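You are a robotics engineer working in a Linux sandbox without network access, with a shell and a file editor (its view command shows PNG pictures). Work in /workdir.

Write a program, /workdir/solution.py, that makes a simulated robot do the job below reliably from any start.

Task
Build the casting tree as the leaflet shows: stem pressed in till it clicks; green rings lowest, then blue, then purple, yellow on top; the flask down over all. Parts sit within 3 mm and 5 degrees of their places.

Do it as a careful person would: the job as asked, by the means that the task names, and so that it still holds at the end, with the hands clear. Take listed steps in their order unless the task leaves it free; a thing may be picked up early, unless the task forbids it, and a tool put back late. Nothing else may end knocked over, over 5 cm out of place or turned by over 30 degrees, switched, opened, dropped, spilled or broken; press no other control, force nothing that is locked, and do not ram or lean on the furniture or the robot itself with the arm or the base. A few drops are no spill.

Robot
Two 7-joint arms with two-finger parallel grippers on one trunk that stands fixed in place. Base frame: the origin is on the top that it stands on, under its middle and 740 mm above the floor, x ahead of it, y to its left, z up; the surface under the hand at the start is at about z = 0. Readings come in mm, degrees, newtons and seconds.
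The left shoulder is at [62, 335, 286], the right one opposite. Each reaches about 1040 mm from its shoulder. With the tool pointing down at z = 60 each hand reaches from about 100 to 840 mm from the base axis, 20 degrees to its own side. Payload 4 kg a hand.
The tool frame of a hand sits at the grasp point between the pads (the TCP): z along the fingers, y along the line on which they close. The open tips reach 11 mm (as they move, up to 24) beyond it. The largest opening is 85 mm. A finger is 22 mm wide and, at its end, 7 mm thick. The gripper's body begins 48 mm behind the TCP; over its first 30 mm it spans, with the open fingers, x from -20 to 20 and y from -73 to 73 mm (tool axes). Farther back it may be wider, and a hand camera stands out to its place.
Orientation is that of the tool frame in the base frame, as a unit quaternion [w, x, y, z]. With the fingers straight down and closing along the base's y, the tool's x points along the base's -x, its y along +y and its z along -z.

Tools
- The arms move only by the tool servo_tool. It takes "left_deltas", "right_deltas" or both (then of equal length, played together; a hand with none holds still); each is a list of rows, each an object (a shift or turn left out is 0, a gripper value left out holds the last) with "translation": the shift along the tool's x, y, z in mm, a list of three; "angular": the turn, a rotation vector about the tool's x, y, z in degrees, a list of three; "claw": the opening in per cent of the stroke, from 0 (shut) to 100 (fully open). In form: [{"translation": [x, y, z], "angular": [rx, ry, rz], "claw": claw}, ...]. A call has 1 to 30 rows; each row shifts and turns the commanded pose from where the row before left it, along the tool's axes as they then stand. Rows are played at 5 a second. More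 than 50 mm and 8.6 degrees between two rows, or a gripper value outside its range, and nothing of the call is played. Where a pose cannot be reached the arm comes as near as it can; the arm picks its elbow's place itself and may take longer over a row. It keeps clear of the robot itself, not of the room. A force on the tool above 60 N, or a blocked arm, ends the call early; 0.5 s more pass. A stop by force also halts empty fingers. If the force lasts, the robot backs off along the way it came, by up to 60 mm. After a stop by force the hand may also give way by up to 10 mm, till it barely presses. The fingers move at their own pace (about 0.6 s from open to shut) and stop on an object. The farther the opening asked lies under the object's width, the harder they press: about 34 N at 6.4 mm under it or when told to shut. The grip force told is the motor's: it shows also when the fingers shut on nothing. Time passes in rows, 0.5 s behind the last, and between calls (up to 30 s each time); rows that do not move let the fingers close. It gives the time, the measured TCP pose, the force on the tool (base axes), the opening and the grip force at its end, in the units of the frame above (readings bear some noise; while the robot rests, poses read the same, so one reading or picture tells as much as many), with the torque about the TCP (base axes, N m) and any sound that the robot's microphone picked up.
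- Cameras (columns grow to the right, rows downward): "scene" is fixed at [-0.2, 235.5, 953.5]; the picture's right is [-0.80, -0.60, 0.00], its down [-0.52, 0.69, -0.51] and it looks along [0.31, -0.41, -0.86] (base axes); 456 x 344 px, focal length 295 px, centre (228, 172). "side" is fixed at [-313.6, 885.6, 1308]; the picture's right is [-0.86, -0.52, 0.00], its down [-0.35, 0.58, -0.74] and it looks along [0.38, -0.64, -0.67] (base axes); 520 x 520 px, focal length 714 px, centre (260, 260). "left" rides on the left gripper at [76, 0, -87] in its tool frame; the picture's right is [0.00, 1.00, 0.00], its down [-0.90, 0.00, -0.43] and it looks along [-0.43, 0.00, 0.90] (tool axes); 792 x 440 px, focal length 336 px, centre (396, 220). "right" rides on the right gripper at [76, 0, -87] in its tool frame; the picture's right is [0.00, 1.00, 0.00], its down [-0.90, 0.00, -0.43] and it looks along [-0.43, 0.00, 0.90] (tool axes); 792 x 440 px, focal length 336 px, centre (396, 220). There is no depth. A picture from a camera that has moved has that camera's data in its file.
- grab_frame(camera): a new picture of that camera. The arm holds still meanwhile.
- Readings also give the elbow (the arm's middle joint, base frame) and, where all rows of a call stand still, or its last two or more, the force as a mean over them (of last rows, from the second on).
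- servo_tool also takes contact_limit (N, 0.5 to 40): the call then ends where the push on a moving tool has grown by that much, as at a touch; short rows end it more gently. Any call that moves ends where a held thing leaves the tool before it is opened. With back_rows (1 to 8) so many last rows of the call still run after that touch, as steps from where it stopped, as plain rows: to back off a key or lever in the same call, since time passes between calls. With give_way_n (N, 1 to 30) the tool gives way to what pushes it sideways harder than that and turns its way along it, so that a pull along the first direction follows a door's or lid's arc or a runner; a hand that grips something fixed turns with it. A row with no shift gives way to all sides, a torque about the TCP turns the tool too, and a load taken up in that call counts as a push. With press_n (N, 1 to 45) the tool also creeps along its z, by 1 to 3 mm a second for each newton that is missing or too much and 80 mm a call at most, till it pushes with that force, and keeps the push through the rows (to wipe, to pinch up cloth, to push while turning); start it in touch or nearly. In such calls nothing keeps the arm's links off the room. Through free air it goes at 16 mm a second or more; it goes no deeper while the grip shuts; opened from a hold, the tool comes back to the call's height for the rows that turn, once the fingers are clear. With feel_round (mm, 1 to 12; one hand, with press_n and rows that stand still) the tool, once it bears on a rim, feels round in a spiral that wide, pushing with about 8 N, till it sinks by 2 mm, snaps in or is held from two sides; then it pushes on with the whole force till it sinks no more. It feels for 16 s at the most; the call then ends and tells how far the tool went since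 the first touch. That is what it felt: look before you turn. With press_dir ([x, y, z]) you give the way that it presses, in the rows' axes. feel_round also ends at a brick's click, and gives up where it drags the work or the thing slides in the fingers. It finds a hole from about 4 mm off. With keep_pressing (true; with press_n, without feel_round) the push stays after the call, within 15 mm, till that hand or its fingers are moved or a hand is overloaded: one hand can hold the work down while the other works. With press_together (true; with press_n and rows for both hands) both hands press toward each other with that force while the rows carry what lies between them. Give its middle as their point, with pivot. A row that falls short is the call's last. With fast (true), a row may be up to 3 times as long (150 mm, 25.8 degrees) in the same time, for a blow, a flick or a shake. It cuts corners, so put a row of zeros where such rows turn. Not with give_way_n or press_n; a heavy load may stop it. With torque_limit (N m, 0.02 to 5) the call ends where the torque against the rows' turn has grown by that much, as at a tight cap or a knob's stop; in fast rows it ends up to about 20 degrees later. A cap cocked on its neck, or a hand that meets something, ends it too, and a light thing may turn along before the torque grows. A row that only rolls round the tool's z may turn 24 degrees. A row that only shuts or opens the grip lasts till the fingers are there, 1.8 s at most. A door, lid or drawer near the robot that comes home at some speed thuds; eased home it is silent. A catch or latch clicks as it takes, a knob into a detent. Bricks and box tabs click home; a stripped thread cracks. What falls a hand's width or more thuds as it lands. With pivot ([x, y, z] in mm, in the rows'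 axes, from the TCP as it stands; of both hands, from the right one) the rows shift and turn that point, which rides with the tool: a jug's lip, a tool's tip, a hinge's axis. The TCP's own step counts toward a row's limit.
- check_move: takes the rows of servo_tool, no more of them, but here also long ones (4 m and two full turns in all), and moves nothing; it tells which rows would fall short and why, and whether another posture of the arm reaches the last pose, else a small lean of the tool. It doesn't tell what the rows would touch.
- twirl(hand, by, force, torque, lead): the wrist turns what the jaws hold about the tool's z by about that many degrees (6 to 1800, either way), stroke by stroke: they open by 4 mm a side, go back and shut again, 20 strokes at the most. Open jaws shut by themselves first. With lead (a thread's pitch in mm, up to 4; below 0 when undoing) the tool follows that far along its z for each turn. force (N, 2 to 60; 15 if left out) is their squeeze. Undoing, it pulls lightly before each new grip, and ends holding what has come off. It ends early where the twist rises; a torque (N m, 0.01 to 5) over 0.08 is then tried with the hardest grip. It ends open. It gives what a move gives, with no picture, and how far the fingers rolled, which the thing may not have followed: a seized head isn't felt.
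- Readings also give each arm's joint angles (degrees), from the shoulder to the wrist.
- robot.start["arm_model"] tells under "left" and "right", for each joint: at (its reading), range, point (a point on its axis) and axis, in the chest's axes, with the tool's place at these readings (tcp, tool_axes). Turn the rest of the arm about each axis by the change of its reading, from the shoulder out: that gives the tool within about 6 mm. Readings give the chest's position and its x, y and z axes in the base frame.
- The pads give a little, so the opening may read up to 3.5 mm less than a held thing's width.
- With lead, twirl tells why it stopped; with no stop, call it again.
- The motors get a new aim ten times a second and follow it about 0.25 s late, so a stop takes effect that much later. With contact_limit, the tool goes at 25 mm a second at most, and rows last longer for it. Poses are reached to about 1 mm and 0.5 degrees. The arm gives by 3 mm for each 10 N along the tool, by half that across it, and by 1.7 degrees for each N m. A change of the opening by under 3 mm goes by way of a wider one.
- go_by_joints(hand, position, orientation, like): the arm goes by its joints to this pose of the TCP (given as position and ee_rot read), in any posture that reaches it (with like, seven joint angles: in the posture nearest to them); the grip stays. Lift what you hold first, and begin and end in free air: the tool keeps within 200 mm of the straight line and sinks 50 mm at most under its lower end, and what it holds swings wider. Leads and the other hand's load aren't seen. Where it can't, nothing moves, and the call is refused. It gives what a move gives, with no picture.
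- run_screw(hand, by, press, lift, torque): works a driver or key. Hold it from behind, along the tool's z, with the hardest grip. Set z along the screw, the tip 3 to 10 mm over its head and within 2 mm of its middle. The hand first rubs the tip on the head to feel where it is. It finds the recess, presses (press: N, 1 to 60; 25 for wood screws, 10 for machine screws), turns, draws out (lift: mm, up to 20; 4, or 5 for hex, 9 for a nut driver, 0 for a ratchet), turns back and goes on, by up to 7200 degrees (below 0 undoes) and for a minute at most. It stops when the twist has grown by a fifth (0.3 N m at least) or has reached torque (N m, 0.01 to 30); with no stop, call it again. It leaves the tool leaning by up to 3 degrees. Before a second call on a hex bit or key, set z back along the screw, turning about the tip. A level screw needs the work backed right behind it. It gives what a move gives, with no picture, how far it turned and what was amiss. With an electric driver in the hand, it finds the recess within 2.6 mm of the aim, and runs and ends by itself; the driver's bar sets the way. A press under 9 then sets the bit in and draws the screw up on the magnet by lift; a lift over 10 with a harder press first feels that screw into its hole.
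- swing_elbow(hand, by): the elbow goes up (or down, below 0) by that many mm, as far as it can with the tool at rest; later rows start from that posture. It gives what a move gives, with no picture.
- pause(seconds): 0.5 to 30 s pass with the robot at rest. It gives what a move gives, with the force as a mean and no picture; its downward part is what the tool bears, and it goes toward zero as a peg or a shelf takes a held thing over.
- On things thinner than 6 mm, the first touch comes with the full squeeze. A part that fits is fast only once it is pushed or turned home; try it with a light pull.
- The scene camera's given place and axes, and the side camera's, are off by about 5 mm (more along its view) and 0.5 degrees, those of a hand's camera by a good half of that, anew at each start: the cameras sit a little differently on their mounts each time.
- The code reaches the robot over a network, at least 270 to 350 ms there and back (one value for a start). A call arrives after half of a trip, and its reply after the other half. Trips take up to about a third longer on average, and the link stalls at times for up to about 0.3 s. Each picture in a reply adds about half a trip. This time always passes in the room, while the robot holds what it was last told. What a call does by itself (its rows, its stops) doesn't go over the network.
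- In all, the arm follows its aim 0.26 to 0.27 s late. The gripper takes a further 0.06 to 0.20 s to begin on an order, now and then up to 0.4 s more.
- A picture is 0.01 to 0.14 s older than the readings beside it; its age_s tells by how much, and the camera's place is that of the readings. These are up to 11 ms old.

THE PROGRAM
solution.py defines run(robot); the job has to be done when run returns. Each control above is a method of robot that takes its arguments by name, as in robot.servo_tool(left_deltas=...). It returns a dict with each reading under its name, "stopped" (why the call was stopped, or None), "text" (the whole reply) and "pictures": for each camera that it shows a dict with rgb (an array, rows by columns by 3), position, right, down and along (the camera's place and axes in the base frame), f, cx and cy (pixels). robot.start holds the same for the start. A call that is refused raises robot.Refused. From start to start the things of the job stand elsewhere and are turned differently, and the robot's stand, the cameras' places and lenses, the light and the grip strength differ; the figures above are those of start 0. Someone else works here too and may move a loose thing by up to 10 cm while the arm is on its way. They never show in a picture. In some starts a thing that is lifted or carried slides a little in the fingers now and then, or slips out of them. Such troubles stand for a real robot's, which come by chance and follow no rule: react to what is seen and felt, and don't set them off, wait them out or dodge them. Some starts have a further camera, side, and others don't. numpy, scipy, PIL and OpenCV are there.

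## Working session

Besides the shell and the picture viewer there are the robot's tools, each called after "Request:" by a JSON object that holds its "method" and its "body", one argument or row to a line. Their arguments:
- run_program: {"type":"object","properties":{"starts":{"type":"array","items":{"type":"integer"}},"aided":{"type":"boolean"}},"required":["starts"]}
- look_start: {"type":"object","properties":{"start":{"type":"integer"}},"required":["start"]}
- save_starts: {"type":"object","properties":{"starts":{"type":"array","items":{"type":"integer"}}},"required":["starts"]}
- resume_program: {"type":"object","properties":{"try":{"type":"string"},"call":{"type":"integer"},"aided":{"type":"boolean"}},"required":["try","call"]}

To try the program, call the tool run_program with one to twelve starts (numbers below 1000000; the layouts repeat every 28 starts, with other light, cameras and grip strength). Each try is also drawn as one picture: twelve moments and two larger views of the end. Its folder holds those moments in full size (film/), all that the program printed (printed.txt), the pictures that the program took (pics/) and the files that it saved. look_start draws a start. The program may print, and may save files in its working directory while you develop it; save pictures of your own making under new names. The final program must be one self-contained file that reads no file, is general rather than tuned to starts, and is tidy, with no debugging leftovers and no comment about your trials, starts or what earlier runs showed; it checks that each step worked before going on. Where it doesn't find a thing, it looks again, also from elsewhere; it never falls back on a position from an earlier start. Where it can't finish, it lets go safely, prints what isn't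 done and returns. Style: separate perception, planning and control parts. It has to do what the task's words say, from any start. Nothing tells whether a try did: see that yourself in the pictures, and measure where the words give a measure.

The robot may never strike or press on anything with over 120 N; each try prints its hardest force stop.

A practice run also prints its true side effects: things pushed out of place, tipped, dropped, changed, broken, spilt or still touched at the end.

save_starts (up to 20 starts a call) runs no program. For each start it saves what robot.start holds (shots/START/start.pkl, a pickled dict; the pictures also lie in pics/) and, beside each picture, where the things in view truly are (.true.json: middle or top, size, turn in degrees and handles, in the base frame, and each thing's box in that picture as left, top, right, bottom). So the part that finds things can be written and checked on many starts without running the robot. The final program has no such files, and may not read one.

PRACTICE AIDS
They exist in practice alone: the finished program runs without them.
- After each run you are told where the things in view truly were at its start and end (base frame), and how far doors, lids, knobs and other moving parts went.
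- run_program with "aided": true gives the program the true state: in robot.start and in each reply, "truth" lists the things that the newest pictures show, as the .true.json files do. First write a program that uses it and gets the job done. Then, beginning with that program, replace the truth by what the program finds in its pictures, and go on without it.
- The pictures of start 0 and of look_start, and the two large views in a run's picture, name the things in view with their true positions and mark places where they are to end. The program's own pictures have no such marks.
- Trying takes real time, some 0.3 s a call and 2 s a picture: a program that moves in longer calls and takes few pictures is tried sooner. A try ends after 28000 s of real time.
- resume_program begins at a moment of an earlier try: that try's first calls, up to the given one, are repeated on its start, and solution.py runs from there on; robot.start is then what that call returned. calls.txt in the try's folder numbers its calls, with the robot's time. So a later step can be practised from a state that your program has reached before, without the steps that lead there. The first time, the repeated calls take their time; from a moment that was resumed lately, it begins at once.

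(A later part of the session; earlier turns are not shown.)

Request:
{"method": "run_program", "body": {
  "starts": [0,3,6,7,18,23,1,4,5,9,13,14],
  "aided": true
}}

```text
start 0: the program ran to its end; ended at 1659 s after 844 calls; force stops 0; side effects: none; picture: runs/018_start0/film.png
truly, at the start (base frame, mm): signet ring pattern middle [184.0, 71.0, 26.0], turned -97.0 degrees; signet ring pattern middle [174.0, 30.0, 26.0], turned -109.0 degrees; signet ring pattern middle [164.0, -11.0, 26.0], turned -101.0 degrees; signet ring pattern middle [154.0, -52.0, 26.0], turned -113.0 degrees; plain band pattern middle [229.0, 60.0, 25.0], turned -97.0 degrees; plain band pattern middle [219.0, 19.0, 25.0], turned -109.0 degrees; plain band pattern middle [209.0, -22.0, 25.0], turned -101.0 degrees; plain band pattern middle [199.0, -63.0, 25.0], turned -113.0 degrees; claw ring pattern middle [285.0, -270.0, 26.0], turned -80.0 degrees; claw ring pattern middle [287.0, -312.0, 26.0], turned -92.0 degrees; crest ring pattern middle [161.0, -209.0, 4.0], turned -85.0 degrees; casting flask middle [492.0, -448.0, 76.0], turned 159.0 degrees; wax stem middle [412.0, -265.0, 58.0], turned -146.0 degrees; green case middle [359.0, -655.0, 13.0], turned -87.0 degrees; casting tree leaflet middle [593.0, -40.0, 133.0], turned -98.0 degrees; blue case middle [279.0, -650.0, 13.0], turned -94.0 degrees
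truly, at the end (base frame, mm): signet ring pattern middle [366.0, -168.0, 86.0], turned 44.0 degrees; signet ring pattern middle [332.0, -132.0, 86.0], turned 43.0 degrees; signet ring pattern middle [366.0, -132.0, 86.0], turned 137.0 degrees; signet ring pattern middle [332.0, -168.0, 86.0], turned -44.0 degrees; plain band pattern middle [349.0, -173.0, 113.0], turned -1.0 degrees; plain band pattern middle [349.0, -127.0, 113.0], turned 1.0 degrees; plain band pattern middle [372.0, -150.0, 112.0], turned 88.0 degrees; plain band pattern middle [326.0, -150.0, 112.0], turned -90.0 degrees; claw ring pattern middle [332.0, -132.0, 140.0], turned -136.0 degrees; claw ring pattern middle [366.0, -168.0, 140.0], turned 44.0 degrees; claw ring pattern middle [332.0, -167.0, 140.0], turned -45.0 degrees; claw ring pattern middle [366.0, -133.0, 140.0], turned 135.0 degrees; crest ring pattern middle [349.0, -150.0, 165.0], turned 2.0 degrees; casting flask middle [348.0, -150.0, 110.0], turned -142.0 degrees; wax stem middle [349.0, -150.0, 96.0], turned -90.0 degrees; green case middle [359.0, -655.0, 13.0], turned -87.0 degrees
truly, parts that move: mailer left lid wing turns from 90 (shut) to 0 (open) degrees: 0 at the start, 0 to 0 on the way, 0 at the end
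Trying again: the left hand fell short of its goal
Trying again: the left hand fell short of its goal
The casting tree is built.

start 3: the program ran to its end; ended at 1614 s after 836 calls; force stops 0; side effects: none; picture: runs/018_start3/film.png
truly, at the start (base frame, mm): signet ring pattern middle [231.0, 238.0, 26.0], turned -108.0 degrees; signet ring pattern middle [213.0, 200.0, 26.0], turned -120.0 degrees; signet ring pattern middle [195.0, 162.0, 26.0], turned -112.0 degrees; signet ring pattern middle [177.0, 124.0, 26.0], turned -124.0 degrees; plain band pattern middle [272.0, 218.0, 25.0], turned -108.0 degrees; plain band pattern middle [236.0, 142.0, 25.0], turned -112.0 degrees; crest ring pattern middle [597.0, -273.0, 4.0], turned -22.0 degrees; casting flask middle [415.0, -383.0, 76.0], turned 22.0 degrees; wax stem middle [313.0, 27.0, 58.0], turned -44.0 degrees; stem rest middle [419.0, 100.0, 9.0], turned -90.0 degrees; thumb nut middle [484.0, 415.0, 8.0], turned 90.0 degrees; casting tree leaflet middle [603.0, -12.0, 133.0], turned -92.0 degrees; window frame middle [389.0, 395.0, 6.0], turned -90.0 degrees; thumb nut middle [484.0, 490.0, 8.0], turned 90.0 degrees; drilled block middle [225.0, 171.0, 8.0], turned -115.0 degrees; window frame middle [269.0, 395.0, 6.0], turned -90.0 degrees
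truly, at the end (base frame, mm): signet ring pattern middle [366.0, -33.0, 86.0], turned 135.0 degrees; signet ring pattern middle [367.0, -67.0, 86.0], turned 47.0 degrees; signet ring pattern middle [331.0, -33.0, 86.0], turned -133.0 degrees; signet ring pattern middle [331.0, -67.0, 86.0], turned -47.0 degrees; plain band pattern middle [349.0, -27.0, 112.0], turned -179.0 degrees; plain band pattern middle [326.0, -50.0, 113.0], turned -89.0 degrees; plain band pattern middle [372.0, -50.0, 113.0], turned 91.0 degrees; plain band pattern middle [350.0, -73.0, 113.0], turned 1.0 degrees; claw ring pattern middle [332.0, -67.0, 140.0], turned -46.0 degrees; claw ring pattern middle [366.0, -33.0, 140.0], turned -46.0 degrees; claw ring pattern middle [332.0, -33.0, 140.0], turned 46.0 degrees; claw ring pattern middle [367.0, -67.0, 140.0], turned -134.0 degrees; crest ring pattern middle [349.0, -49.0, 165.0], turned -180.0 degrees; casting flask middle [348.0, -49.0, 110.0], turned -69.0 degrees; wax stem middle [349.0, -50.0, 96.0], turned 0.0 degrees; green case middle [359.0, -555.0, 13.0], turned -87.0 degrees
truly, parts that move: mailer left back ear turns from 90 (shut) to 0 (open) degrees: 0 at the start, 0 to 0 on the way, 0 at the end; mailer left lid wing turns from 90 (shut) to 0 (open) degrees: 0 at the start, 0 to 0 on the way, 0 at the end; mailer left side turns from 90 (shut) to 0 (open) degrees: 0 at the start, 0 to 0 on the way, 0 at the end
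The casting tree is built.

start 6: the program ran to its end; ended at 2475 s after 1276 calls; force stops 0; side effects: none; picture: runs/018_start6/film.png
truly, at the start (base frame, mm): signet ring pattern middle [187.0, 189.0, 26.0], turned -64.0 degrees; signet ring pattern middle [200.0, 150.0, 26.0], turned -76.0 degrees; signet ring pattern middle [214.0, 110.0, 26.0], turned -68.0 degrees; signet ring pattern middle [227.0, 70.0, 26.0], turned -80.0 degrees; plain band pattern middle [230.0, 204.0, 25.0], turned -64.0 degrees; plain band pattern middle [244.0, 164.0, 25.0], turned -76.0 degrees; plain band pattern middle [257.0, 125.0, 25.0], turned -68.0 degrees; plain band pattern middle [271.0, 85.0, 25.0], turned -80.0 degrees; claw ring pattern middle [290.0, -213.0, 26.0], turned -104.0 degrees; claw ring pattern middle [274.0, -252.0, 26.0], turned -116.0 degrees; claw ring pattern middle [259.0, -292.0, 26.0], turned -108.0 degrees; claw ring pattern middle [244.0, -331.0, 26.0], turned -120.0 degrees; crest ring pattern middle [359.0, 37.0, 7.0], turned -28.0 degrees; casting flask middle [433.0, -306.0, 76.0], turned -95.0 degrees; wax stem middle [507.0, 179.0, 58.0], turned 84.0 degrees; casting tree leaflet middle [616.0, -74.0, 133.0], turned -86.0 degrees
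truly, at the end (base frame, mm): signet ring pattern middle [366.0, -67.0, 86.0], turned 45.0 degrees; signet ring pattern middle [332.0, -68.0, 86.0], turned -43.0 degrees; signet ring pattern middle [332.0, -32.0, 86.0], turned 44.0 degrees; signet ring pattern middle [366.0, -32.0, 86.0], turned 137.0 degrees; plain band pattern middle [373.0, -50.0, 112.0], turned 90.0 degrees; plain band pattern middle [326.0, -50.0, 112.0], turned 91.0 degrees; plain band pattern middle [349.0, -26.0, 113.0], turned 1.0 degrees; plain band pattern middle [349.0, -73.0, 113.0], turned -1.0 degrees; claw ring pattern middle [366.0, -67.0, 140.0], turned 44.0 degrees; claw ring pattern middle [332.0, -67.0, 140.0], turned 136.0 degrees; claw ring pattern middle [366.0, -33.0, 140.0], turned -44.0 degrees; claw ring pattern middle [332.0, -32.0, 140.0], turned -136.0 degrees; crest ring pattern middle [349.0, -50.0, 165.0], turned 0.0 degrees; casting flask middle [434.0, -340.0, 76.0], turned -109.0 degrees; wax stem middle [349.0, -50.0, 96.0], turned 90.0 degrees; green case middle [359.0, -555.0, 13.0], turned -87.0 degrees
Trying again: the flask does not go down over the tree
Trying again: the flask does not go down over the tree
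Not finished, as dev time cap. Still to be built in: flask.

start 7: the program ran to its end; ended at 2327 s after 1186 calls; force stops 0; side effects: none; picture: runs/018_start7/film.png
truly, at the start (base frame, mm): signet ring pattern middle [225.0, 191.0, 26.0], turned -83.0 degrees; signet ring pattern middle [234.0, 150.0, 26.0], turned -75.0 degrees; signet ring pattern middle [243.0, 109.0, 26.0], turned -87.0 degrees; plain band pattern middle [261.0, 242.0, 25.0], turned -71.0 degrees; plain band pattern middle [270.0, 201.0, 25.0], turned -83.0 degrees; plain band pattern middle [279.0, 160.0, 25.0], turned -75.0 degrees; plain band pattern middle [288.0, 119.0, 25.0], turned -87.0 degrees; claw ring pattern middle [215.0, -159.0, 26.0], turned -77.0 degrees; claw ring pattern middle [219.0, -200.0, 26.0], turned -89.0 degrees; claw ring pattern middle [224.0, -242.0, 26.0], turned -81.0 degrees; claw ring pattern middle [229.0, -284.0, 26.0], turned -93.0 degrees; crest ring pattern middle [42.0, -136.0, 4.0], turned -105.0 degrees; casting flask middle [385.0, -258.0, 76.0], turned 157.0 degrees; wax stem middle [387.0, -40.0, 58.0], turned 176.0 degrees; casting tree leaflet middle [546.0, 133.0, 133.0], turned -91.0 degrees; thumb nut middle [434.0, 465.0, 8.0], turned 90.0 degrees
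truly, at the end (base frame, mm): signet ring pattern middle [282.0, -17.0, 86.0], turned -44.0 degrees; signet ring pattern middle [281.0, 17.0, 86.0], turned 46.0 degrees; signet ring pattern middle [316.0, -18.0, 86.0], turned -136.0 degrees; signet ring pattern middle [315.0, 18.0, 86.0], turned -43.0 degrees; plain band pattern middle [276.0, 0.0, 112.0], turned -88.0 degrees; plain band pattern middle [299.0, -23.0, 113.0], turned -1.0 degrees; plain band pattern middle [299.0, 23.0, 113.0], turned 0.0 degrees; plain band pattern middle [322.0, 0.0, 112.0], turned 89.0 degrees; claw ring pattern middle [282.0, 18.0, 140.0], turned -136.0 degrees; claw ring pattern middle [316.0, -17.0, 140.0], turned -135.0 degrees; claw ring pattern middle [282.0, -17.0, 140.0], turned -44.0 degrees; claw ring pattern middle [316.0, 18.0, 140.0], turned -44.0 degrees; crest ring pattern middle [299.0, 0.0, 165.0], turned 0.0 degrees; casting flask middle [298.0, 0.0, 110.0], turned 52.0 degrees; wax stem middle [299.0, 0.0, 96.0], turned 91.0 degrees; mailer left lid wing middle [330.0, -600.0, 2.0], turned to 0.0 degrees (shut 90.0, open 0.0)
truly, parts that move: mailer left lid wing turns from 90 (shut) to 0 (open) degrees: 0 at the start, 0 to 0 on the way, 0 at the end
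Trying again: the stem does not click in
Trying again: the right hand fell short of its goal
Trying again: the right hand fell short of its goal
Trying again: the right hand fell short of its goal
Trying again: the right hand fell short of its goal
The casting tree is built.

start 18: the program ran to its end; ended at 2270 s after 1129 calls; force stops 0; side effects: none; picture: runs/018_start18/film.png
truly, at the start (base frame, mm): signet ring pattern middle [191.0, 193.0, 26.0], turned -81.0 degrees; signet ring pattern middle [193.0, 151.0, 26.0], turned -93.0 degrees; signet ring pattern middle [195.0, 109.0, 26.0], turned -85.0 degrees; signet ring pattern middle [196.0, 67.0, 26.0], turned -97.0 degrees; plain band pattern middle [237.0, 195.0, 25.0], turned -81.0 degrees; plain band pattern middle [239.0, 153.0, 25.0], turned -93.0 degrees; plain band pattern middle [241.0, 111.0, 25.0], turned -85.0 degrees; plain band pattern middle [242.0, 69.0, 25.0], turned -97.0 degrees; claw ring pattern middle [155.0, -159.0, 26.0], turned -61.0 degrees; claw ring pattern middle [171.0, -198.0, 26.0], turned -73.0 degrees; claw ring pattern middle [188.0, -237.0, 26.0], turned -65.0 degrees; claw ring pattern middle [204.0, -276.0, 26.0], turned -77.0 degrees; crest ring pattern middle [325.0, 25.0, 4.0], turned -62.0 degrees; casting flask middle [337.0, -398.0, 76.0], turned -77.0 degrees; wax stem middle [109.0, 2.0, 58.0], turned -56.0 degrees; casting tree leaflet middle [497.0, -54.0, 133.0], turned -91.0 degrees
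truly, at the end (base frame, mm): signet ring pattern middle [266.0, -33.0, 86.0], turned 135.0 degrees; signet ring pattern middle [267.0, -67.0, 86.0], turned -133.0 degrees; signet ring pattern middle [231.0, -33.0, 86.0], turned 47.0 degrees; signet ring pattern middle [231.0, -67.0, 86.0], turned -47.0 degrees; plain band pattern middle [226.0, -50.0, 113.0], turned -88.0 degrees; plain band pattern middle [249.0, -73.0, 112.0], turned 0.0 degrees; plain band pattern middle [249.0, -26.0, 112.0], turned 0.0 degrees; plain band pattern middle [272.0, -50.0, 113.0], turned 91.0 degrees; claw ring pattern middle [267.0, -33.0, 140.0], turned -46.0 degrees; claw ring pattern middle [232.0, -67.0, 140.0], turned -46.0 degrees; claw ring pattern middle [232.0, -33.0, 140.0], turned -135.0 degrees; claw ring pattern middle [266.0, -67.0, 140.0], turned 46.0 degrees; crest ring pattern middle [249.0, -50.0, 165.0], turned 0.0 degrees; casting flask middle [249.0, -49.0, 110.0], turned -95.0 degrees; wax stem middle [249.0, -50.0, 96.0], turned 0.0 degrees; mailer leaflet middle [508.0, -755.0, 133.0], turned -90.0 degrees
Trying again: the flask does not go down over the tree
Trying again: the flask part is not where it was
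The casting tree is built.

start 23: the program ran to its end; ended at 1879 s after 977 calls; force stops 0; side effects: none; picture: runs/018_start23/film.png
truly, at the start (base frame, mm): signet ring pattern middle [159.0, 291.0, 26.0], turned -90.0 degrees; signet ring pattern middle [154.0, 249.0, 26.0], turned -102.0 degrees; signet ring pattern middle [149.0, 208.0, 26.0], turned -94.0 degrees; signet ring pattern middle [144.0, 166.0, 26.0], turned -106.0 degrees; plain band pattern middle [199.0, 244.0, 25.0], turned -102.0 degrees; plain band pattern middle [194.0, 202.0, 25.0], turned -94.0 degrees; plain band pattern middle [189.0, 160.0, 25.0], turned -106.0 degrees; claw ring pattern middle [274.0, -175.0, 26.0], turned -74.0 degrees; claw ring pattern middle [280.0, -217.0, 26.0], turned -86.0 degrees; claw ring pattern middle [286.0, -258.0, 26.0], turned -78.0 degrees; claw ring pattern middle [293.0, -300.0, 26.0], turned -90.0 degrees; crest ring pattern middle [161.0, -47.0, 4.0], turned -162.0 degrees; casting flask middle [496.0, -352.0, 76.0], turned 162.0 degrees; wax stem middle [292.0, 123.0, 58.0], turned 25.0 degrees; casting tree leaflet middle [538.0, -47.0, 133.0], turned -85.0 degrees; stem rest middle [369.0, 150.0, 9.0], turned -90.0 degrees
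truly, at the end (base frame, mm): signet ring pattern middle [282.0, 18.0, 86.0], turned -135.0 degrees; signet ring pattern middle [316.0, -18.0, 86.0], turned 43.0 degrees; signet ring pattern middle [316.0, 18.0, 86.0], turned 135.0 degrees; signet ring pattern middle [282.0, -18.0, 86.0], turned -43.0 degrees; plain band pattern middle [299.0, -23.0, 113.0], turned -1.0 degrees; plain band pattern middle [299.0, 23.0, 113.0], turned 180.0 degrees; plain band pattern middle [322.0, 0.0, 112.0], turned -89.0 degrees; plain band pattern middle [276.0, 0.0, 112.0], turned -90.0 degrees; claw ring pattern middle [316.0, 17.0, 140.0], turned 136.0 degrees; claw ring pattern middle [316.0, -17.0, 140.0], turned 45.0 degrees; claw ring pattern middle [282.0, -17.0, 140.0], turned -44.0 degrees; claw ring pattern middle [282.0, 17.0, 140.0], turned -136.0 degrees; crest ring pattern middle [299.0, 0.0, 165.0], turned 179.0 degrees; casting flask middle [298.0, 0.0, 110.0], turned 105.0 degrees; wax stem middle [299.0, 0.0, 96.0], turned 90.0 degrees; mailer left lid wing middle [330.0, -600.0, 2.0], turned to 0.0 degrees (shut 90.0, open 0.0)
truly, parts that move: mailer left lid wing turns from 90 (shut) to 0 (open) degrees: 0 at the start, 0 to 0 on the way, 0 at the end
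Trying again: the flask does not go down over the tree
The casting tree is built.

start 1: the program ran to its end; ended at 1505 s after 740 calls; force stops 0; side effects: none; picture: runs/018_start1/film.png
truly, at the start (base frame, mm): signet ring pattern middle [184.0, 117.0, 26.0], turned -91.0 degrees; signet ring pattern middle [179.0, 75.0, 26.0], turned -103.0 degrees; signet ring pattern middle [173.0, 34.0, 26.0], turned -95.0 degrees; signet ring pattern middle [168.0, -8.0, 26.0], turned -107.0 degrees; plain band pattern middle [230.0, 111.0, 25.0], turned -91.0 degrees; plain band pattern middle [224.0, 69.0, 25.0], turned -103.0 degrees; plain band pattern middle [219.0, 28.0, 25.0], turned -95.0 degrees; plain band pattern middle [213.0, -14.0, 25.0], turned -107.0 degrees; claw ring pattern middle [315.0, -219.0, 26.0], turned -106.0 degrees; claw ring pattern middle [298.0, -258.0, 26.0], turned -118.0 degrees; claw ring pattern middle [282.0, -296.0, 26.0], turned -110.0 degrees; claw ring pattern middle [265.0, -335.0, 26.0], turned -122.0 degrees; crest ring pattern middle [371.0, -160.0, 4.0], turned 95.0 degrees; casting flask middle [486.0, -365.0, 76.0], turned 53.0 degrees; wax stem middle [169.0, -160.0, 58.0], turned -176.0 degrees; stem rest middle [419.0, 100.0, 9.0], turned -90.0 degrees
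truly, at the end (base frame, mm): signet ring pattern middle [365.0, -32.0, 86.0], turned 139.0 degrees; signet ring pattern middle [367.0, -67.0, 86.0], turned -133.0 degrees; signet ring pattern middle [332.0, -68.0, 86.0], turned -43.0 degrees; signet ring pattern middle [332.0, -33.0, 86.0], turned -135.0 degrees; plain band pattern middle [350.0, -73.0, 113.0], turned 1.0 degrees; plain band pattern middle [348.0, -27.0, 113.0], turned 2.0 degrees; plain band pattern middle [326.0, -51.0, 112.0], turned -88.0 degrees; plain band pattern middle [372.0, -49.0, 112.0], turned -88.0 degrees; claw ring pattern middle [366.0, -67.0, 140.0], turned 46.0 degrees; claw ring pattern middle [366.0, -32.0, 140.0], turned 137.0 degrees; claw ring pattern middle [331.0, -33.0, 140.0], turned -134.0 degrees; claw ring pattern middle [333.0, -68.0, 140.0], turned -43.0 degrees; crest ring pattern middle [349.0, -49.0, 165.0], turned -178.0 degrees; casting flask middle [350.0, -50.0, 110.0], turned -127.0 degrees; wax stem middle [349.0, -50.0, 96.0], turned -88.0 degrees; green case middle [359.0, -555.0, 13.0], turned -87.0 degrees
The casting tree is built.

start 4: the program ran to its end; ended at 1826 s after 941 calls; force stops 0; side effects: none; picture: runs/018_start4/film.png
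truly, at the start (base frame, mm): signet ring pattern middle [269.0, 238.0, 26.0], turned -84.0 degrees; signet ring pattern middle [269.0, 196.0, 26.0], turned -96.0 degrees; signet ring pattern middle [269.0, 154.0, 26.0], turned -88.0 degrees; signet ring pattern middle [268.0, 112.0, 26.0], turned -100.0 degrees; plain band pattern middle [315.0, 238.0, 25.0], turned -84.0 degrees; plain band pattern middle [315.0, 196.0, 25.0], turned -96.0 degrees; plain band pattern middle [315.0, 154.0, 25.0], turned -88.0 degrees; plain band pattern middle [314.0, 112.0, 25.0], turned -100.0 degrees; claw ring pattern middle [257.0, -217.0, 26.0], turned -114.0 degrees; claw ring pattern middle [236.0, -253.0, 26.0], turned -126.0 degrees; claw ring pattern middle [214.0, -289.0, 26.0], turned -118.0 degrees; claw ring pattern middle [193.0, -325.0, 26.0], turned -130.0 degrees; crest ring pattern middle [221.0, -102.0, 4.0], turned 70.0 degrees; casting flask middle [428.0, -238.0, 76.0], turned 17.0 degrees; wax stem middle [453.0, -105.0, 58.0], turned -156.0 degrees; casting tree leaflet middle [626.0, -57.0, 133.0], turned -87.0 degrees
truly, at the end (base frame, mm): signet ring pattern middle [332.0, -68.0, 86.0], turned -43.0 degrees; signet ring pattern middle [332.0, -33.0, 86.0], turned 45.0 degrees; signet ring pattern middle [366.0, -68.0, 86.0], turned -136.0 degrees; signet ring pattern middle [365.0, -32.0, 86.0], turned 138.0 degrees; plain band pattern middle [349.0, -73.0, 113.0], turned 0.0 degrees; plain band pattern middle [326.0, -50.0, 112.0], turned -89.0 degrees; plain band pattern middle [372.0, -50.0, 112.0], turned -90.0 degrees; plain band pattern middle [349.0, -27.0, 113.0], turned -180.0 degrees; claw ring pattern middle [366.0, -32.0, 140.0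], turned -44.0 degrees; claw ring pattern middle [366.0, -67.0, 140.0], turned 45.0 degrees; claw ring pattern middle [332.0, -33.0, 140.0], turned -135.0 degrees; claw ring pattern middle [332.0, -68.0, 140.0], turned -44.0 degrees; crest ring pattern middle [349.0, -51.0, 165.0], turned 1.0 degrees; casting flask middle [348.0, -50.0, 110.0], turned -180.0 degrees; wax stem middle [349.0, -50.0, 96.0], turned 91.0 degrees; green case middle [359.0, -555.0, 13.0], turned -87.0 degrees
The casting tree is built.

start 5: the program ran to its end; ended at 1776 s after 892 calls; force stops 0; side effects: none; picture: runs/018_start5/film.png
truly, at the start (base frame, mm): signet ring pattern middle [241.0, 195.0, 26.0], turned -84.0 degrees; signet ring pattern middle [241.0, 153.0, 26.0], turned -96.0 degrees; signet ring pattern middle [240.0, 111.0, 26.0], turned -88.0 degrees; signet ring pattern middle [240.0, 69.0, 26.0], turned -100.0 degrees; plain band pattern middle [287.0, 195.0, 25.0], turned -84.0 degrees; plain band pattern middle [287.0, 153.0, 25.0], turned -96.0 degrees; plain band pattern middle [286.0, 111.0, 25.0], turned -88.0 degrees; plain band pattern middle [286.0, 69.0, 25.0], turned -100.0 degrees; claw ring pattern middle [339.0, -153.0, 26.0], turned -74.0 degrees; claw ring pattern middle [346.0, -194.0, 26.0], turned -86.0 degrees; claw ring pattern middle [352.0, -236.0, 26.0], turned -78.0 degrees; claw ring pattern middle [359.0, -277.0, 26.0], turned -90.0 degrees; crest ring pattern middle [269.0, -141.0, 4.0], turned -97.0 degrees; casting flask middle [513.0, -360.0, 76.0], turned 105.0 degrees; wax stem middle [417.0, 22.0, 58.0], turned 155.0 degrees; drilled block middle [372.0, -212.0, 8.0], turned -81.0 degrees
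truly, at the end (base frame, mm): signet ring pattern middle [367.0, -33.0, 86.0], turned 134.0 degrees; signet ring pattern middle [367.0, -67.0, 86.0], turned 46.0 degrees; signet ring pattern middle [331.0, -34.0, 86.0], turned -132.0 degrees; signet ring pattern middle [332.0, -67.0, 86.0], turned -44.0 degrees; plain band pattern middle [372.0, -49.0, 113.0], turned 92.0 degrees; plain band pattern middle [349.0, -26.0, 112.0], turned 2.0 degrees; plain band pattern middle [326.0, -50.0, 113.0], turned 91.0 degrees; plain band pattern middle [349.0, -73.0, 112.0], turned 1.0 degrees; claw ring pattern middle [366.0, -33.0, 140.0], turned -45.0 degrees; claw ring pattern middle [332.0, -67.0, 140.0], turned -45.0 degrees; claw ring pattern middle [331.0, -33.0, 140.0], turned -133.0 degrees; claw ring pattern middle [367.0, -67.0, 140.0], turned 47.0 degrees; crest ring pattern middle [349.0, -51.0, 165.0], turned 1.0 degrees; casting flask middle [349.0, -50.0, 110.0], turned -134.0 degrees; wax stem middle [349.0, -50.0, 96.0], turned -179.0 degrees; green case middle [359.0, -555.0, 13.0], turned -87.0 degrees
The casting tree is built.

start 9: the program ran to its end; ended at 1995 s after 1006 calls; force stops 0; side effects: none; picture: runs/018_start9/film.png
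truly, at the start (base frame, mm): signet ring pattern middle [185.0, 197.0, 26.0], turned -74.0 degrees; signet ring pattern middle [191.0, 155.0, 26.0], turned -86.0 degrees; signet ring pattern middle [197.0, 114.0, 26.0], turned -78.0 degrees; signet ring pattern middle [203.0, 72.0, 26.0], turned -90.0 degrees; plain band pattern middle [230.0, 204.0, 25.0], turned -74.0 degrees; plain band pattern middle [236.0, 162.0, 25.0], turned -86.0 degrees; plain band pattern middle [243.0, 121.0, 25.0], turned -78.0 degrees; plain band pattern middle [249.0, 79.0, 25.0], turned -90.0 degrees; claw ring pattern middle [114.0, -99.0, 26.0], turned -94.0 degrees; claw ring pattern middle [106.0, -140.0, 26.0], turned -106.0 degrees; claw ring pattern middle [98.0, -182.0, 26.0], turned -98.0 degrees; claw ring pattern middle [90.0, -223.0, 26.0], turned -110.0 degrees; crest ring pattern middle [180.0, -19.0, 4.0], turned -83.0 degrees; casting flask middle [389.0, -244.0, 76.0], turned -152.0 degrees; wax stem middle [387.0, -96.0, 58.0], turned 28.0 degrees; casting tree leaflet middle [573.0, -50.0, 133.0], turned -90.0 degrees
truly, at the end (base frame, mm): signet ring pattern middle [282.0, -67.0, 86.0], turned -45.0 degrees; signet ring pattern middle [316.0, -67.0, 86.0], turned -135.0 degrees; signet ring pattern middle [282.0, -32.0, 86.0], turned 43.0 degrees; signet ring pattern middle [316.0, -32.0, 86.0], turned 137.0 degrees; plain band pattern middle [299.0, -73.0, 113.0], turned -180.0 degrees; plain band pattern middle [298.0, -27.0, 113.0], turned 1.0 degrees; plain band pattern middle [323.0, -50.0, 112.0], turned 88.0 degrees; claw ring pattern middle [316.0, -67.0, 140.0], turned 45.0 degrees; claw ring pattern middle [316.0, -32.0, 140.0], turned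 -44.0 degrees; claw ring pattern middle [282.0, -67.0, 140.0], turned -44.0 degrees; claw ring pattern middle [91.0, -224.0, 26.0], turned -109.0 degrees; crest ring pattern middle [180.0, -19.0, 4.0], turned -83.0 degrees; casting flask middle [389.0, -244.0, 76.0], turned -152.0 degrees; wax stem middle [299.0, -50.0, 96.0], turned -90.0 degrees; green case middle [309.0, -555.0, 13.0], turned -87.0 degrees; mailer left lid wing middle [330.0, -650.0, 2.0], turned to 0.0 degrees (shut 90.0, open 0.0)
truly, parts that move: mailer left lid wing turns from 90 (shut) to 0 (open) degrees: 0 at the start, 0 to 0 on the way, 0 at the end
Trying again: the left hand fell short of its goal
Trying again: the left hand fell short of its goal
Trying again: the left hand fell short of its goal
Trying again: the left hand fell short of its goal
Trying again: the left hand fell short of its goal
Trying again: the left hand fell short of its goal
Trying again: the left hand fell short of its goal
Trying again: the left hand fell short of its goal
Trying again: the left hand fell short of its goal
Trying again: the left hand fell short of its goal
Trying again: the left hand fell short of its goal
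Trying again: the right hand fell short of its goal
Trying again: the left hand fell short of its goal
Trying again: the left hand fell short of its goal
Trying again: the left hand fell short of its goal
Not finished, as the left hand fell short of its goal. Still to be built in: purple, yellow, flask.

start 13: the program ran to its end; ended at 1546 s after 777 calls; force stops 0; side effects: none; picture: runs/018_start13/film.png
truly, at the start (base frame, mm): signet ring pattern middle [276.0, 210.0, 26.0], turned -95.0 degrees; signet ring pattern middle [267.0, 169.0, 26.0], turned -107.0 degrees; signet ring pattern middle [259.0, 128.0, 26.0], turned -99.0 degrees; signet ring pattern middle [250.0, 87.0, 26.0], turned -111.0 degrees; plain band pattern middle [321.0, 201.0, 25.0], turned -95.0 degrees; plain band pattern middle [312.0, 160.0, 25.0], turned -107.0 degrees; plain band pattern middle [304.0, 119.0, 25.0], turned -99.0 degrees; plain band pattern middle [295.0, 78.0, 25.0], turned -111.0 degrees; claw ring pattern middle [136.0, -128.0, 26.0], turned -74.0 degrees; claw ring pattern middle [142.0, -169.0, 26.0], turned -86.0 degrees; claw ring pattern middle [149.0, -211.0, 26.0], turned -78.0 degrees; claw ring pattern middle [155.0, -252.0, 26.0], turned -90.0 degrees; crest ring pattern middle [434.0, -164.0, 4.0], turned 59.0 degrees; casting flask middle [469.0, -351.0, 76.0], turned 34.0 degrees; wax stem middle [248.0, -42.0, 58.0], turned 147.0 degrees; casting tree leaflet middle [593.0, -15.0, 133.0], turned -88.0 degrees
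truly, at the end (base frame, mm): signet ring pattern middle [366.0, -33.0, 86.0], turned 136.0 degrees; signet ring pattern middle [366.0, -68.0, 86.0], turned 44.0 degrees; signet ring pattern middle [333.0, -32.0, 86.0], turned -138.0 degrees; signet ring pattern middle [331.0, -67.0, 86.0], turned -47.0 degrees; plain band pattern middle [372.0, -51.0, 112.0], turned 89.0 degrees; plain band pattern middle [326.0, -49.0, 112.0], turned -92.0 degrees; plain band pattern middle [349.0, -27.0, 113.0], turned 180.0 degrees; plain band pattern middle [349.0, -73.0, 113.0], turned 1.0 degrees; claw ring pattern middle [332.0, -67.0, 140.0], turned -46.0 degrees; claw ring pattern middle [366.0, -33.0, 140.0], turned -46.0 degrees; claw ring pattern middle [365.0, -68.0, 140.0], turned 43.0 degrees; claw ring pattern middle [332.0, -32.0, 140.0], turned -137.0 degrees; crest ring pattern middle [348.0, -50.0, 165.0], turned 179.0 degrees; casting flask middle [349.0, -49.0, 110.0], turned -146.0 degrees; wax stem middle [349.0, -50.0, 96.0], turned -91.0 degrees; green case middle [359.0, -555.0, 13.0], turned -87.0 degrees
The casting tree is built.

start 14: the program ran to its end; ended at 1801 s after 938 calls; force stops 0; side effects: none; picture: runs/018_start14/film.png
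truly, at the start (base frame, mm): signet ring pattern middle [175.0, 209.0, 26.0], turned -52.0 degrees; signet ring pattern middle [197.0, 173.0, 26.0], turned -64.0 degrees; signet ring pattern middle [218.0, 137.0, 26.0], turned -56.0 degrees; signet ring pattern middle [240.0, 102.0, 26.0], turned -68.0 degrees; plain band pattern middle [214.0, 233.0, 25.0], turned -52.0 degrees; plain band pattern middle [236.0, 197.0, 25.0], turned -64.0 degrees; plain band pattern middle [258.0, 161.0, 25.0], turned -56.0 degrees; plain band pattern middle [280.0, 126.0, 25.0], turned -68.0 degrees; claw ring pattern middle [274.0, -100.0, 26.0], turned -84.0 degrees; claw ring pattern middle [273.0, -142.0, 26.0], turned -96.0 degrees; claw ring pattern middle [273.0, -184.0, 26.0], turned -88.0 degrees; claw ring pattern middle [272.0, -226.0, 26.0], turned -100.0 degrees; crest ring pattern middle [169.0, -175.0, 4.0], turned 131.0 degrees; casting flask middle [452.0, -262.0, 76.0], turned -151.0 degrees; wax stem middle [181.0, -58.0, 58.0], turned -45.0 degrees; casting tree leaflet middle [587.0, 163.0, 133.0], turned -90.0 degrees
truly, at the end (base frame, mm): signet ring pattern middle [367.0, 33.0, 86.0], turned -134.0 degrees; signet ring pattern middle [331.0, 33.0, 86.0], turned 133.0 degrees; signet ring pattern middle [331.0, 67.0, 86.0], turned 47.0 degrees; signet ring pattern middle [366.0, 67.0, 86.0], turned 134.0 degrees; plain band pattern middle [326.0, 50.0, 113.0], turned 89.0 degrees; plain band pattern middle [372.0, 50.0, 113.0], turned 89.0 degrees; plain band pattern middle [349.0, 73.0, 112.0], turned 0.0 degrees; plain band pattern middle [349.0, 27.0, 112.0], turned -180.0 degrees; claw ring pattern middle [332.0, 33.0, 140.0], turned -46.0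 degrees; claw ring pattern middle [366.0, 33.0, 140.0], turned 46.0 degrees; claw ring pattern middle [332.0, 67.0, 140.0], turned -135.0 degrees; claw ring pattern middle [367.0, 67.0, 140.0], turned -46.0 degrees; crest ring pattern middle [349.0, 50.0, 165.0], turned 180.0 degrees; casting flask middle [349.0, 51.0, 110.0], turned 104.0 degrees; wax stem middle [349.0, 50.0, 96.0], turned 0.0 degrees; window frame middle [389.0, 495.0, 6.0], turned -90.0 degrees
The casting tree is built.
```

```bash
cd /workdir && for s in 0 7 9; do echo == $s; grep -B2 "fell short" runs/018_start$s/log.txt | grep -v "^--" | cut -c1-170 | head -14; done; echo; grep -h "elbow \[.*s \[" runs/018_start*/log.txt | cut -c1-120 | shuf -n 8 --random-source=solution.py; grep -c "elbow \[.*s \[" runs/018_start*/log.txt | tr '\n' ' '; grep -h "GONE\|BY JOINTS" runs/018_start*/log.txt | head
```

```text
== 0
[1170.9  1466]  judge 67 purple q0.76 True [ 0.4  0.3 -0.8 -0.   0.9 -0.2] TRUE d[-0.2  0.2 -0.7] yaw135 tilt46 (mine 46.1)
[1170.9  1468] CHOOSE yellow [ 153. -209.    6.] left cost 6.5 hold [-6.3  0.  19.3] ax[-0.82  0.   -0.57] yaw90.0 to [ 349. -150.  174.] True
[1187.8  1481] TROUBLE the left hand fell short of its goal
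[1194.5  1488] TROUBLE the left hand fell short of its goal
== 7
[1549.8  2008]  locate 91 yellow ('q0.69', [1.9, -0.5, 2.7], np.float64(8.6), 'TRUE d[ 0.6 -0.4  0.4] yaw-105 tilt83 (mine 83.6)')
[1549.8  2010] CHOOSE yellow [  34. -134.    5.] right cost 6.3 hold [-6.4  0.  19.3] ax[-0.71  0.   -0.7 ] yaw90.1 to [299.   0. 173.] True
[1569.6  2026] TROUBLE the right hand fell short of its goal
[1661.0  2125] STOCK missing [] [('base', [299.0, 0.0, -1.0]), ('yellow', [32.0, -134.0, 2.0]), ('flask', [385.0, -258.0, 151.0])]
[1661.0  2126] CHOOSE yellow [  32. -134.    2.] right cost 11.9 hold [-6.   0.  18.8] ax[-0.67 -0.   -0.74] yaw87.5 to [299.   0. 173.] True
[1687.2  2147] TROUBLE the right hand fell short of its goal
[1778.3  2247] STOCK missing [] [('base', [299.0, 0.0, -1.0]), ('yellow', [35.0, -134.0, 5.0]), ('flask', [385.0, -258.0, 151.0])]
[1778.3  2249] CHOOSE yellow [  35. -134.    5.] right cost 8.3 hold [-6.3  0.  19.1] ax[-0.55 -0.27 -0.79] yaw100.3 to [299.   0. 173.] True
[1806.1  2270] TROUBLE the right hand fell short of its goal
[1922.9  2389]  locate 128 yellow ('q0.73', [1.4, -0.5, 2.4], np.float64(8.5), 'TRUE d[ 0.2 -0.3  0.1] yaw-105 tilt83 (mine 83.2)')
[1922.9  2391] CHOOSE yellow [  34. -134.    5.] right cost 12.2 hold [-6.3  0.  19.1] ax[-0.55 -0.27 -0.79] yaw101.3 to [299.   0. 173.] True
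[1948.5  2411] TROUBLE the right hand fell short of its goal
== 9
[1223.2  1570]  judge 69 purple q0.79 True [ 0.5  1.  -0.3 -1.1  0.6 -0.1] TRUE d[ 0.4 -0.2 -0.2] yaw-44 tilt46 (mine 45.0)
[1223.2  1571] CHOOSE purple [  92. -223.   35.] left cost 3.9 hold [ 0.  0. 17.] ax[-0.38 -0.   -0.93] yaw90.0 to [279. -29. 147.] True
[1233.4  1579] TROUBLE the left hand fell short of its goal
[1241.1  1586] TROUBLE the left hand fell short of its goal
[1248.3  1593] TROUBLE the left hand fell short of its goal
[1255.4  1600] TROUBLE the left hand fell short of its goal
[1262.5  1606] TROUBLE the left hand fell short of its goal
[1269.7  1613] TROUBLE the left hand fell short of its goal
[1276.8  1619] TROUBLE the left hand fell short of its goal
[1284.0  1626] TROUBLE the left hand fell short of its goal
[1291.3  1633] TROUBLE the left hand fell short of its goal
[1305.0  1643] TROUBLE the left hand fell short of its goal
[1388.3  1756] STOCK missing [] [('base', [300.0, -50.0, -1.0]), ('purple', [91.0, -223.0, 34.0]), ('yellow', [171.0, -19.0, 2.0]), ('flask', [390.0, -244.0, 151.0])]
[1388.3  1757] CHOOSE purple [  91. -223.   34.] left cost 4.7 hold [ 0.  0. 17.] ax[-0.38 -0.   -0.93] yaw90.0 to [279. -29. 147.] True

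[ 179.4   373]   elbow [273. 313. 649.] [192. 289. 685.] 3.5s [0. 0.]
[ 523.7   785]   elbow [ 193. -127.  629.] [ 130. -133.  651.] 4.6s [0.2 0.1]
[ 181.1   407]   elbow [281. 256. 640.] [224. 236. 663.] 3.4s [0.2 0. ]
[1587.7  1965]   elbow [ 308. -228.  608.] [ 210. -209.  660.] 3.7s [0.7 0. ]
[1767.2  2149]   elbow [  54. -461.  687.] [  39. -398.  701.] 3.0s [0.1 0.2]
[1502.1  1924]   elbow [ 305. -231.  612.] [ 236. -198.  647.] 6.2s [0.7 0. ]
[1182.2  1529]   elbow [ 297. -415.  625.] [ 265. -346.  652.] 3.5s [0.1 0. ]
[1478.8  1898]   elbow [317. 400. 611.] [270. 322. 648.] 5.0s [0.2 0. ]
runs/018_start0/log.txt:4 runs/018_start1/log.txt:3 runs/018_start13/log.txt:3 runs/018_start14/log.txt:3 runs/018_start18/log.txt:5 runs/018_start23/log.txt:1 runs/018_start3/log.txt:2 runs/018_start4/log.txt:3 runs/018_start5/log.txt:2 runs/018_start6/log.txt:7 runs/018_start7/log.txt:6 runs/018_start9/log.txt:8 [2010.3  2491]  GONE 124
[1332.0  1675]  GONE 72
[1355.7  1719]  GONE 73
[1378.7  1768]  GONE 74
```

```bash
cd /workdir && for s in 6 23; do echo == $s; grep -A22 -m1 "CHOOSE flask" runs/018_start$s/log.txt | cut -c1-165; done
```

```text
== 6
[1758.3  2207] CHOOSE flask [ 433. -307.  152.] right cost 1.6 hold [  0.  -49.5  -4. ] ax[ 0. -0. -1.] yaw90.0 to [349. -50. 186.] True
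[1775.5  2220]   at right [ 483. -307.  193.] q [ -9  23 -16 100   7  57  80] elbow [ 221 -360  671]
[1778.2  2224]  locate 107 flask ('q0.74', [0.4, 0.8, 0.9], np.float64(0.2), 'TRUE d[0.5 0.1 0.8] yaw-95 tilt0 (mine 0.2)')
[1789.2  2232]   creep [ 0.6 -0.4 -0.1  0.1  0.1  0.4]
[1795.8  2238]  shut 3.7 [-0.3  0.3  0.1]
[1799.4  2246]  held 108 q0.81 gap3.7 d [-1.4  0.3  0.6] [-0.8  0.1 -0. ] TRUE d[ 0.5  0.8 -0. ] yaw-94 tilt0 (mine 0.6)
[1816.7  2265]   at right [300. -51. 353.] q [  42    7   -8   90    1   82 -140] elbow [ 102 -299  703]
[1818.2  2268]  held 109 q0.67 gap3.7 d [-1.2  0.6  0.8] [-0.7  0.1 -0. ] TRUE d[ 0.1 -0.3 -0.1] yaw87 tilt0 (mine 0.2)
[1828.2  2279]   creep [ 0.4 -0.4 -0.5 -0.1  0.2  0.2]
[1835.6  2291]  held 110 q0.68 gap3.7 d [-1.3  0.4 -1.3] [-0.8  0.2  0. ] TRUE d[ 0.1 -0.8  2.3] yaw87 tilt0 (mine 0.3)
[1848.5  2308]   creep [-0.   0.4 -0.3  0.1  0.   0.1]
[1857.3  2323]  held 111 q0.70 gap3.7 d [-1.5  0.2 -3.1] [-0.9  0.4 -0. ] TRUE d[-0.2 -0.5  4.2] yaw86 tilt0 (mine 0.2)
[1867.7  2336]   creep [-0.8 -1.1 -0.2  0.2 -0.1  0.2]
[1871.5  2342]    reply touch None [299.  -50.3 182.1] [ 0.9 -0.6 -2.2]
[1872.8  2343]  push left 4.5 off [ 0.8 -0.2  4.5 -0.   0.1 -0.2] F [-0.1  0.1 -3. ]
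[1876.1  2350]  held 112 q0.68 gap3.7 d [-0.   0.2 -0.6] [ 0.1  0.3 -0. ] TRUE d[-0.7 -0.7  5. ] yaw86 tilt0 (mine 0.2)
[1884.8  2364]  held 113 q0.66 gap3.7 d [0.3 0.4 3.8] [ 0.3 -0.  -0. ] TRUE d[-0.7 -0.4  0.7] yaw87 tilt0 (mine 0.1)
[1893.6  2374]   creep [-0.2 -0.4 -0.1 -0.   0.   0.2]
[1899.7  2385]  held 114 q0.67 gap3.7 d [-0.2 -0.3 -2. ] [-0.2  0.2  0. ] TRUE d[ 0.1 -0.6  2.2] yaw86 tilt0 (mine 0.3)
[1911.2  2399]   creep [ 0.4 -0.3  0.1 -0.3  0.1  0.2]
[1917.4  2409]  held 115 q0.68 gap3.7 d [-0.1  0.2 -0.6] [ 0.1  0.  -0. ] TRUE d[-0.4 -0.4  2.8] yaw86 tilt0 (mine 0.2)
[1926.3  2421]   creep [ 0.2  0.3  0.  -0.2 -0.2  0.2]
[1928.6  2425]    reply touch None [299.6 -50.8 190.1] [ 0.2 -0.2 -4.3]
== 23
[1301.7  1664] CHOOSE flask [ 496. -352.  152.] right cost 1.6 hold [  0.  -49.5  -4. ] ax[ 0. -0. -1.] yaw90.0 to [299.   0. 186.] True
[1320.9  1680]   at right [ 539. -328.  193.] q [ -1  29  -2  90   1  61 118] elbow [ 263 -338  655]
[1322.2  1684]  locate 78 flask ('q0.75', [-0.1, 0.5, 0.7], np.float64(0.0), 'TRUE d[0.4 0.1 0.6] yaw162 tilt0 (mine 0.0)')
[1331.5  1692]   creep [-0.  -0.2  0.5  0.2 -0.2 -0.1]
[1336.5  1697]  shut 3.4 [-0.1 -0.5  0.1]
[1341.4  1708]  held 79 q0.78 gap3.4 d [1.8 0.5 0.1] [-0.7 -0.3  0. ] TRUE d[-0.3  0.4  1.1] yaw160 tilt1 (mine 1.0)
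[1358.4  1733]   at right [297. -49. 353.] q [ 51   7   1  90   0  82 -50] elbow [  98 -290  705]
[1359.7  1737]  held 80 q0.75 gap3.4 d [1.6 0.  0.9] [-0.9 -0.1 -0. ] TRUE d[ 0.3  0.  -0.3] yaw40 tilt0 (mine 0.3)
[1368.2  1750]   creep [ 0.  -0.1 -1.2  0.1 -0.2  0.1]
[1374.2  1760]  held 81 q0.70 gap3.4 d [1.3 0.8 3. ] [-0.7  0.2 -0. ] TRUE d[ 1.2 -0.5  1.1] yaw42 tilt0 (mine 0.3)
[1382.7  1770]   creep [-0.1  0.7  0.   0.   0.1  0.1]
[1388.9  1781]  held 82 q0.78 gap3.4 d [-0.1 -0.1  0.3] [-0. -0. -0.] TRUE d[0.9 0.2 1. ] yaw42 tilt0 (mine 0.1)
[1397.6  1792]   creep [ 0.6 -0.1 -0.2 -0.1  0.1  0.1]
[1400.3  1796]    reply touch None [297.9 -48.9 194.1] [ 1.  -1.7 -1.6]
[1402.9  1800]  push left 10.4 off [-0.2 -0.7 10.4  0.3  0.   0.1] F [ 2.1  2.4 -2. ]
[1406.0  1806]  held 83 q0.77 gap3.4 d [ 0.1  0.2 -0.5] [ 0. -0.  0.] TRUE d[ 0.9 -0.9  1.1] yaw43 tilt0 (mine 0.4)
[1414.7  1821]  held 84 q0.76 gap3.0 d [-0.5 -0.1  4.1] [-0.3 -0.1 -0. ] TRUE d[ 0.6 -0.3  0.9] yaw45 tilt0 (mine 0.4)
[1423.2  1831]   creep [-0.6 -0.7  0.2 -0.3 -0.3 -0.3]
[1429.2  1841]  held 85 q0.72 gap3.0 d [0.  0.1 0.1] [ 0.1 -0.1  0. ] TRUE d[ 0.4 -0.6  1.1] yaw45 tilt0 (mine 0.3)
[1437.9  1850]   creep [-0.5 -0.4  0.3  0.2 -0.3  0.2]
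[1444.0  1862]  held 86 q0.79 gap3.0 d [0.1 0.3 0.1] [ 0.1 -0.1  0. ] TRUE d[0.6 0.1 0.9] yaw45 tilt0 (mine 0.4)
[1454.2  1876]   creep [-0.1  0.7 -0.3 -0.3  0.2 -0.3]
[1456.9  1880]    reply touch None [298.4 -48.6 198.6] [-0.2  0.5 -4.4]
```

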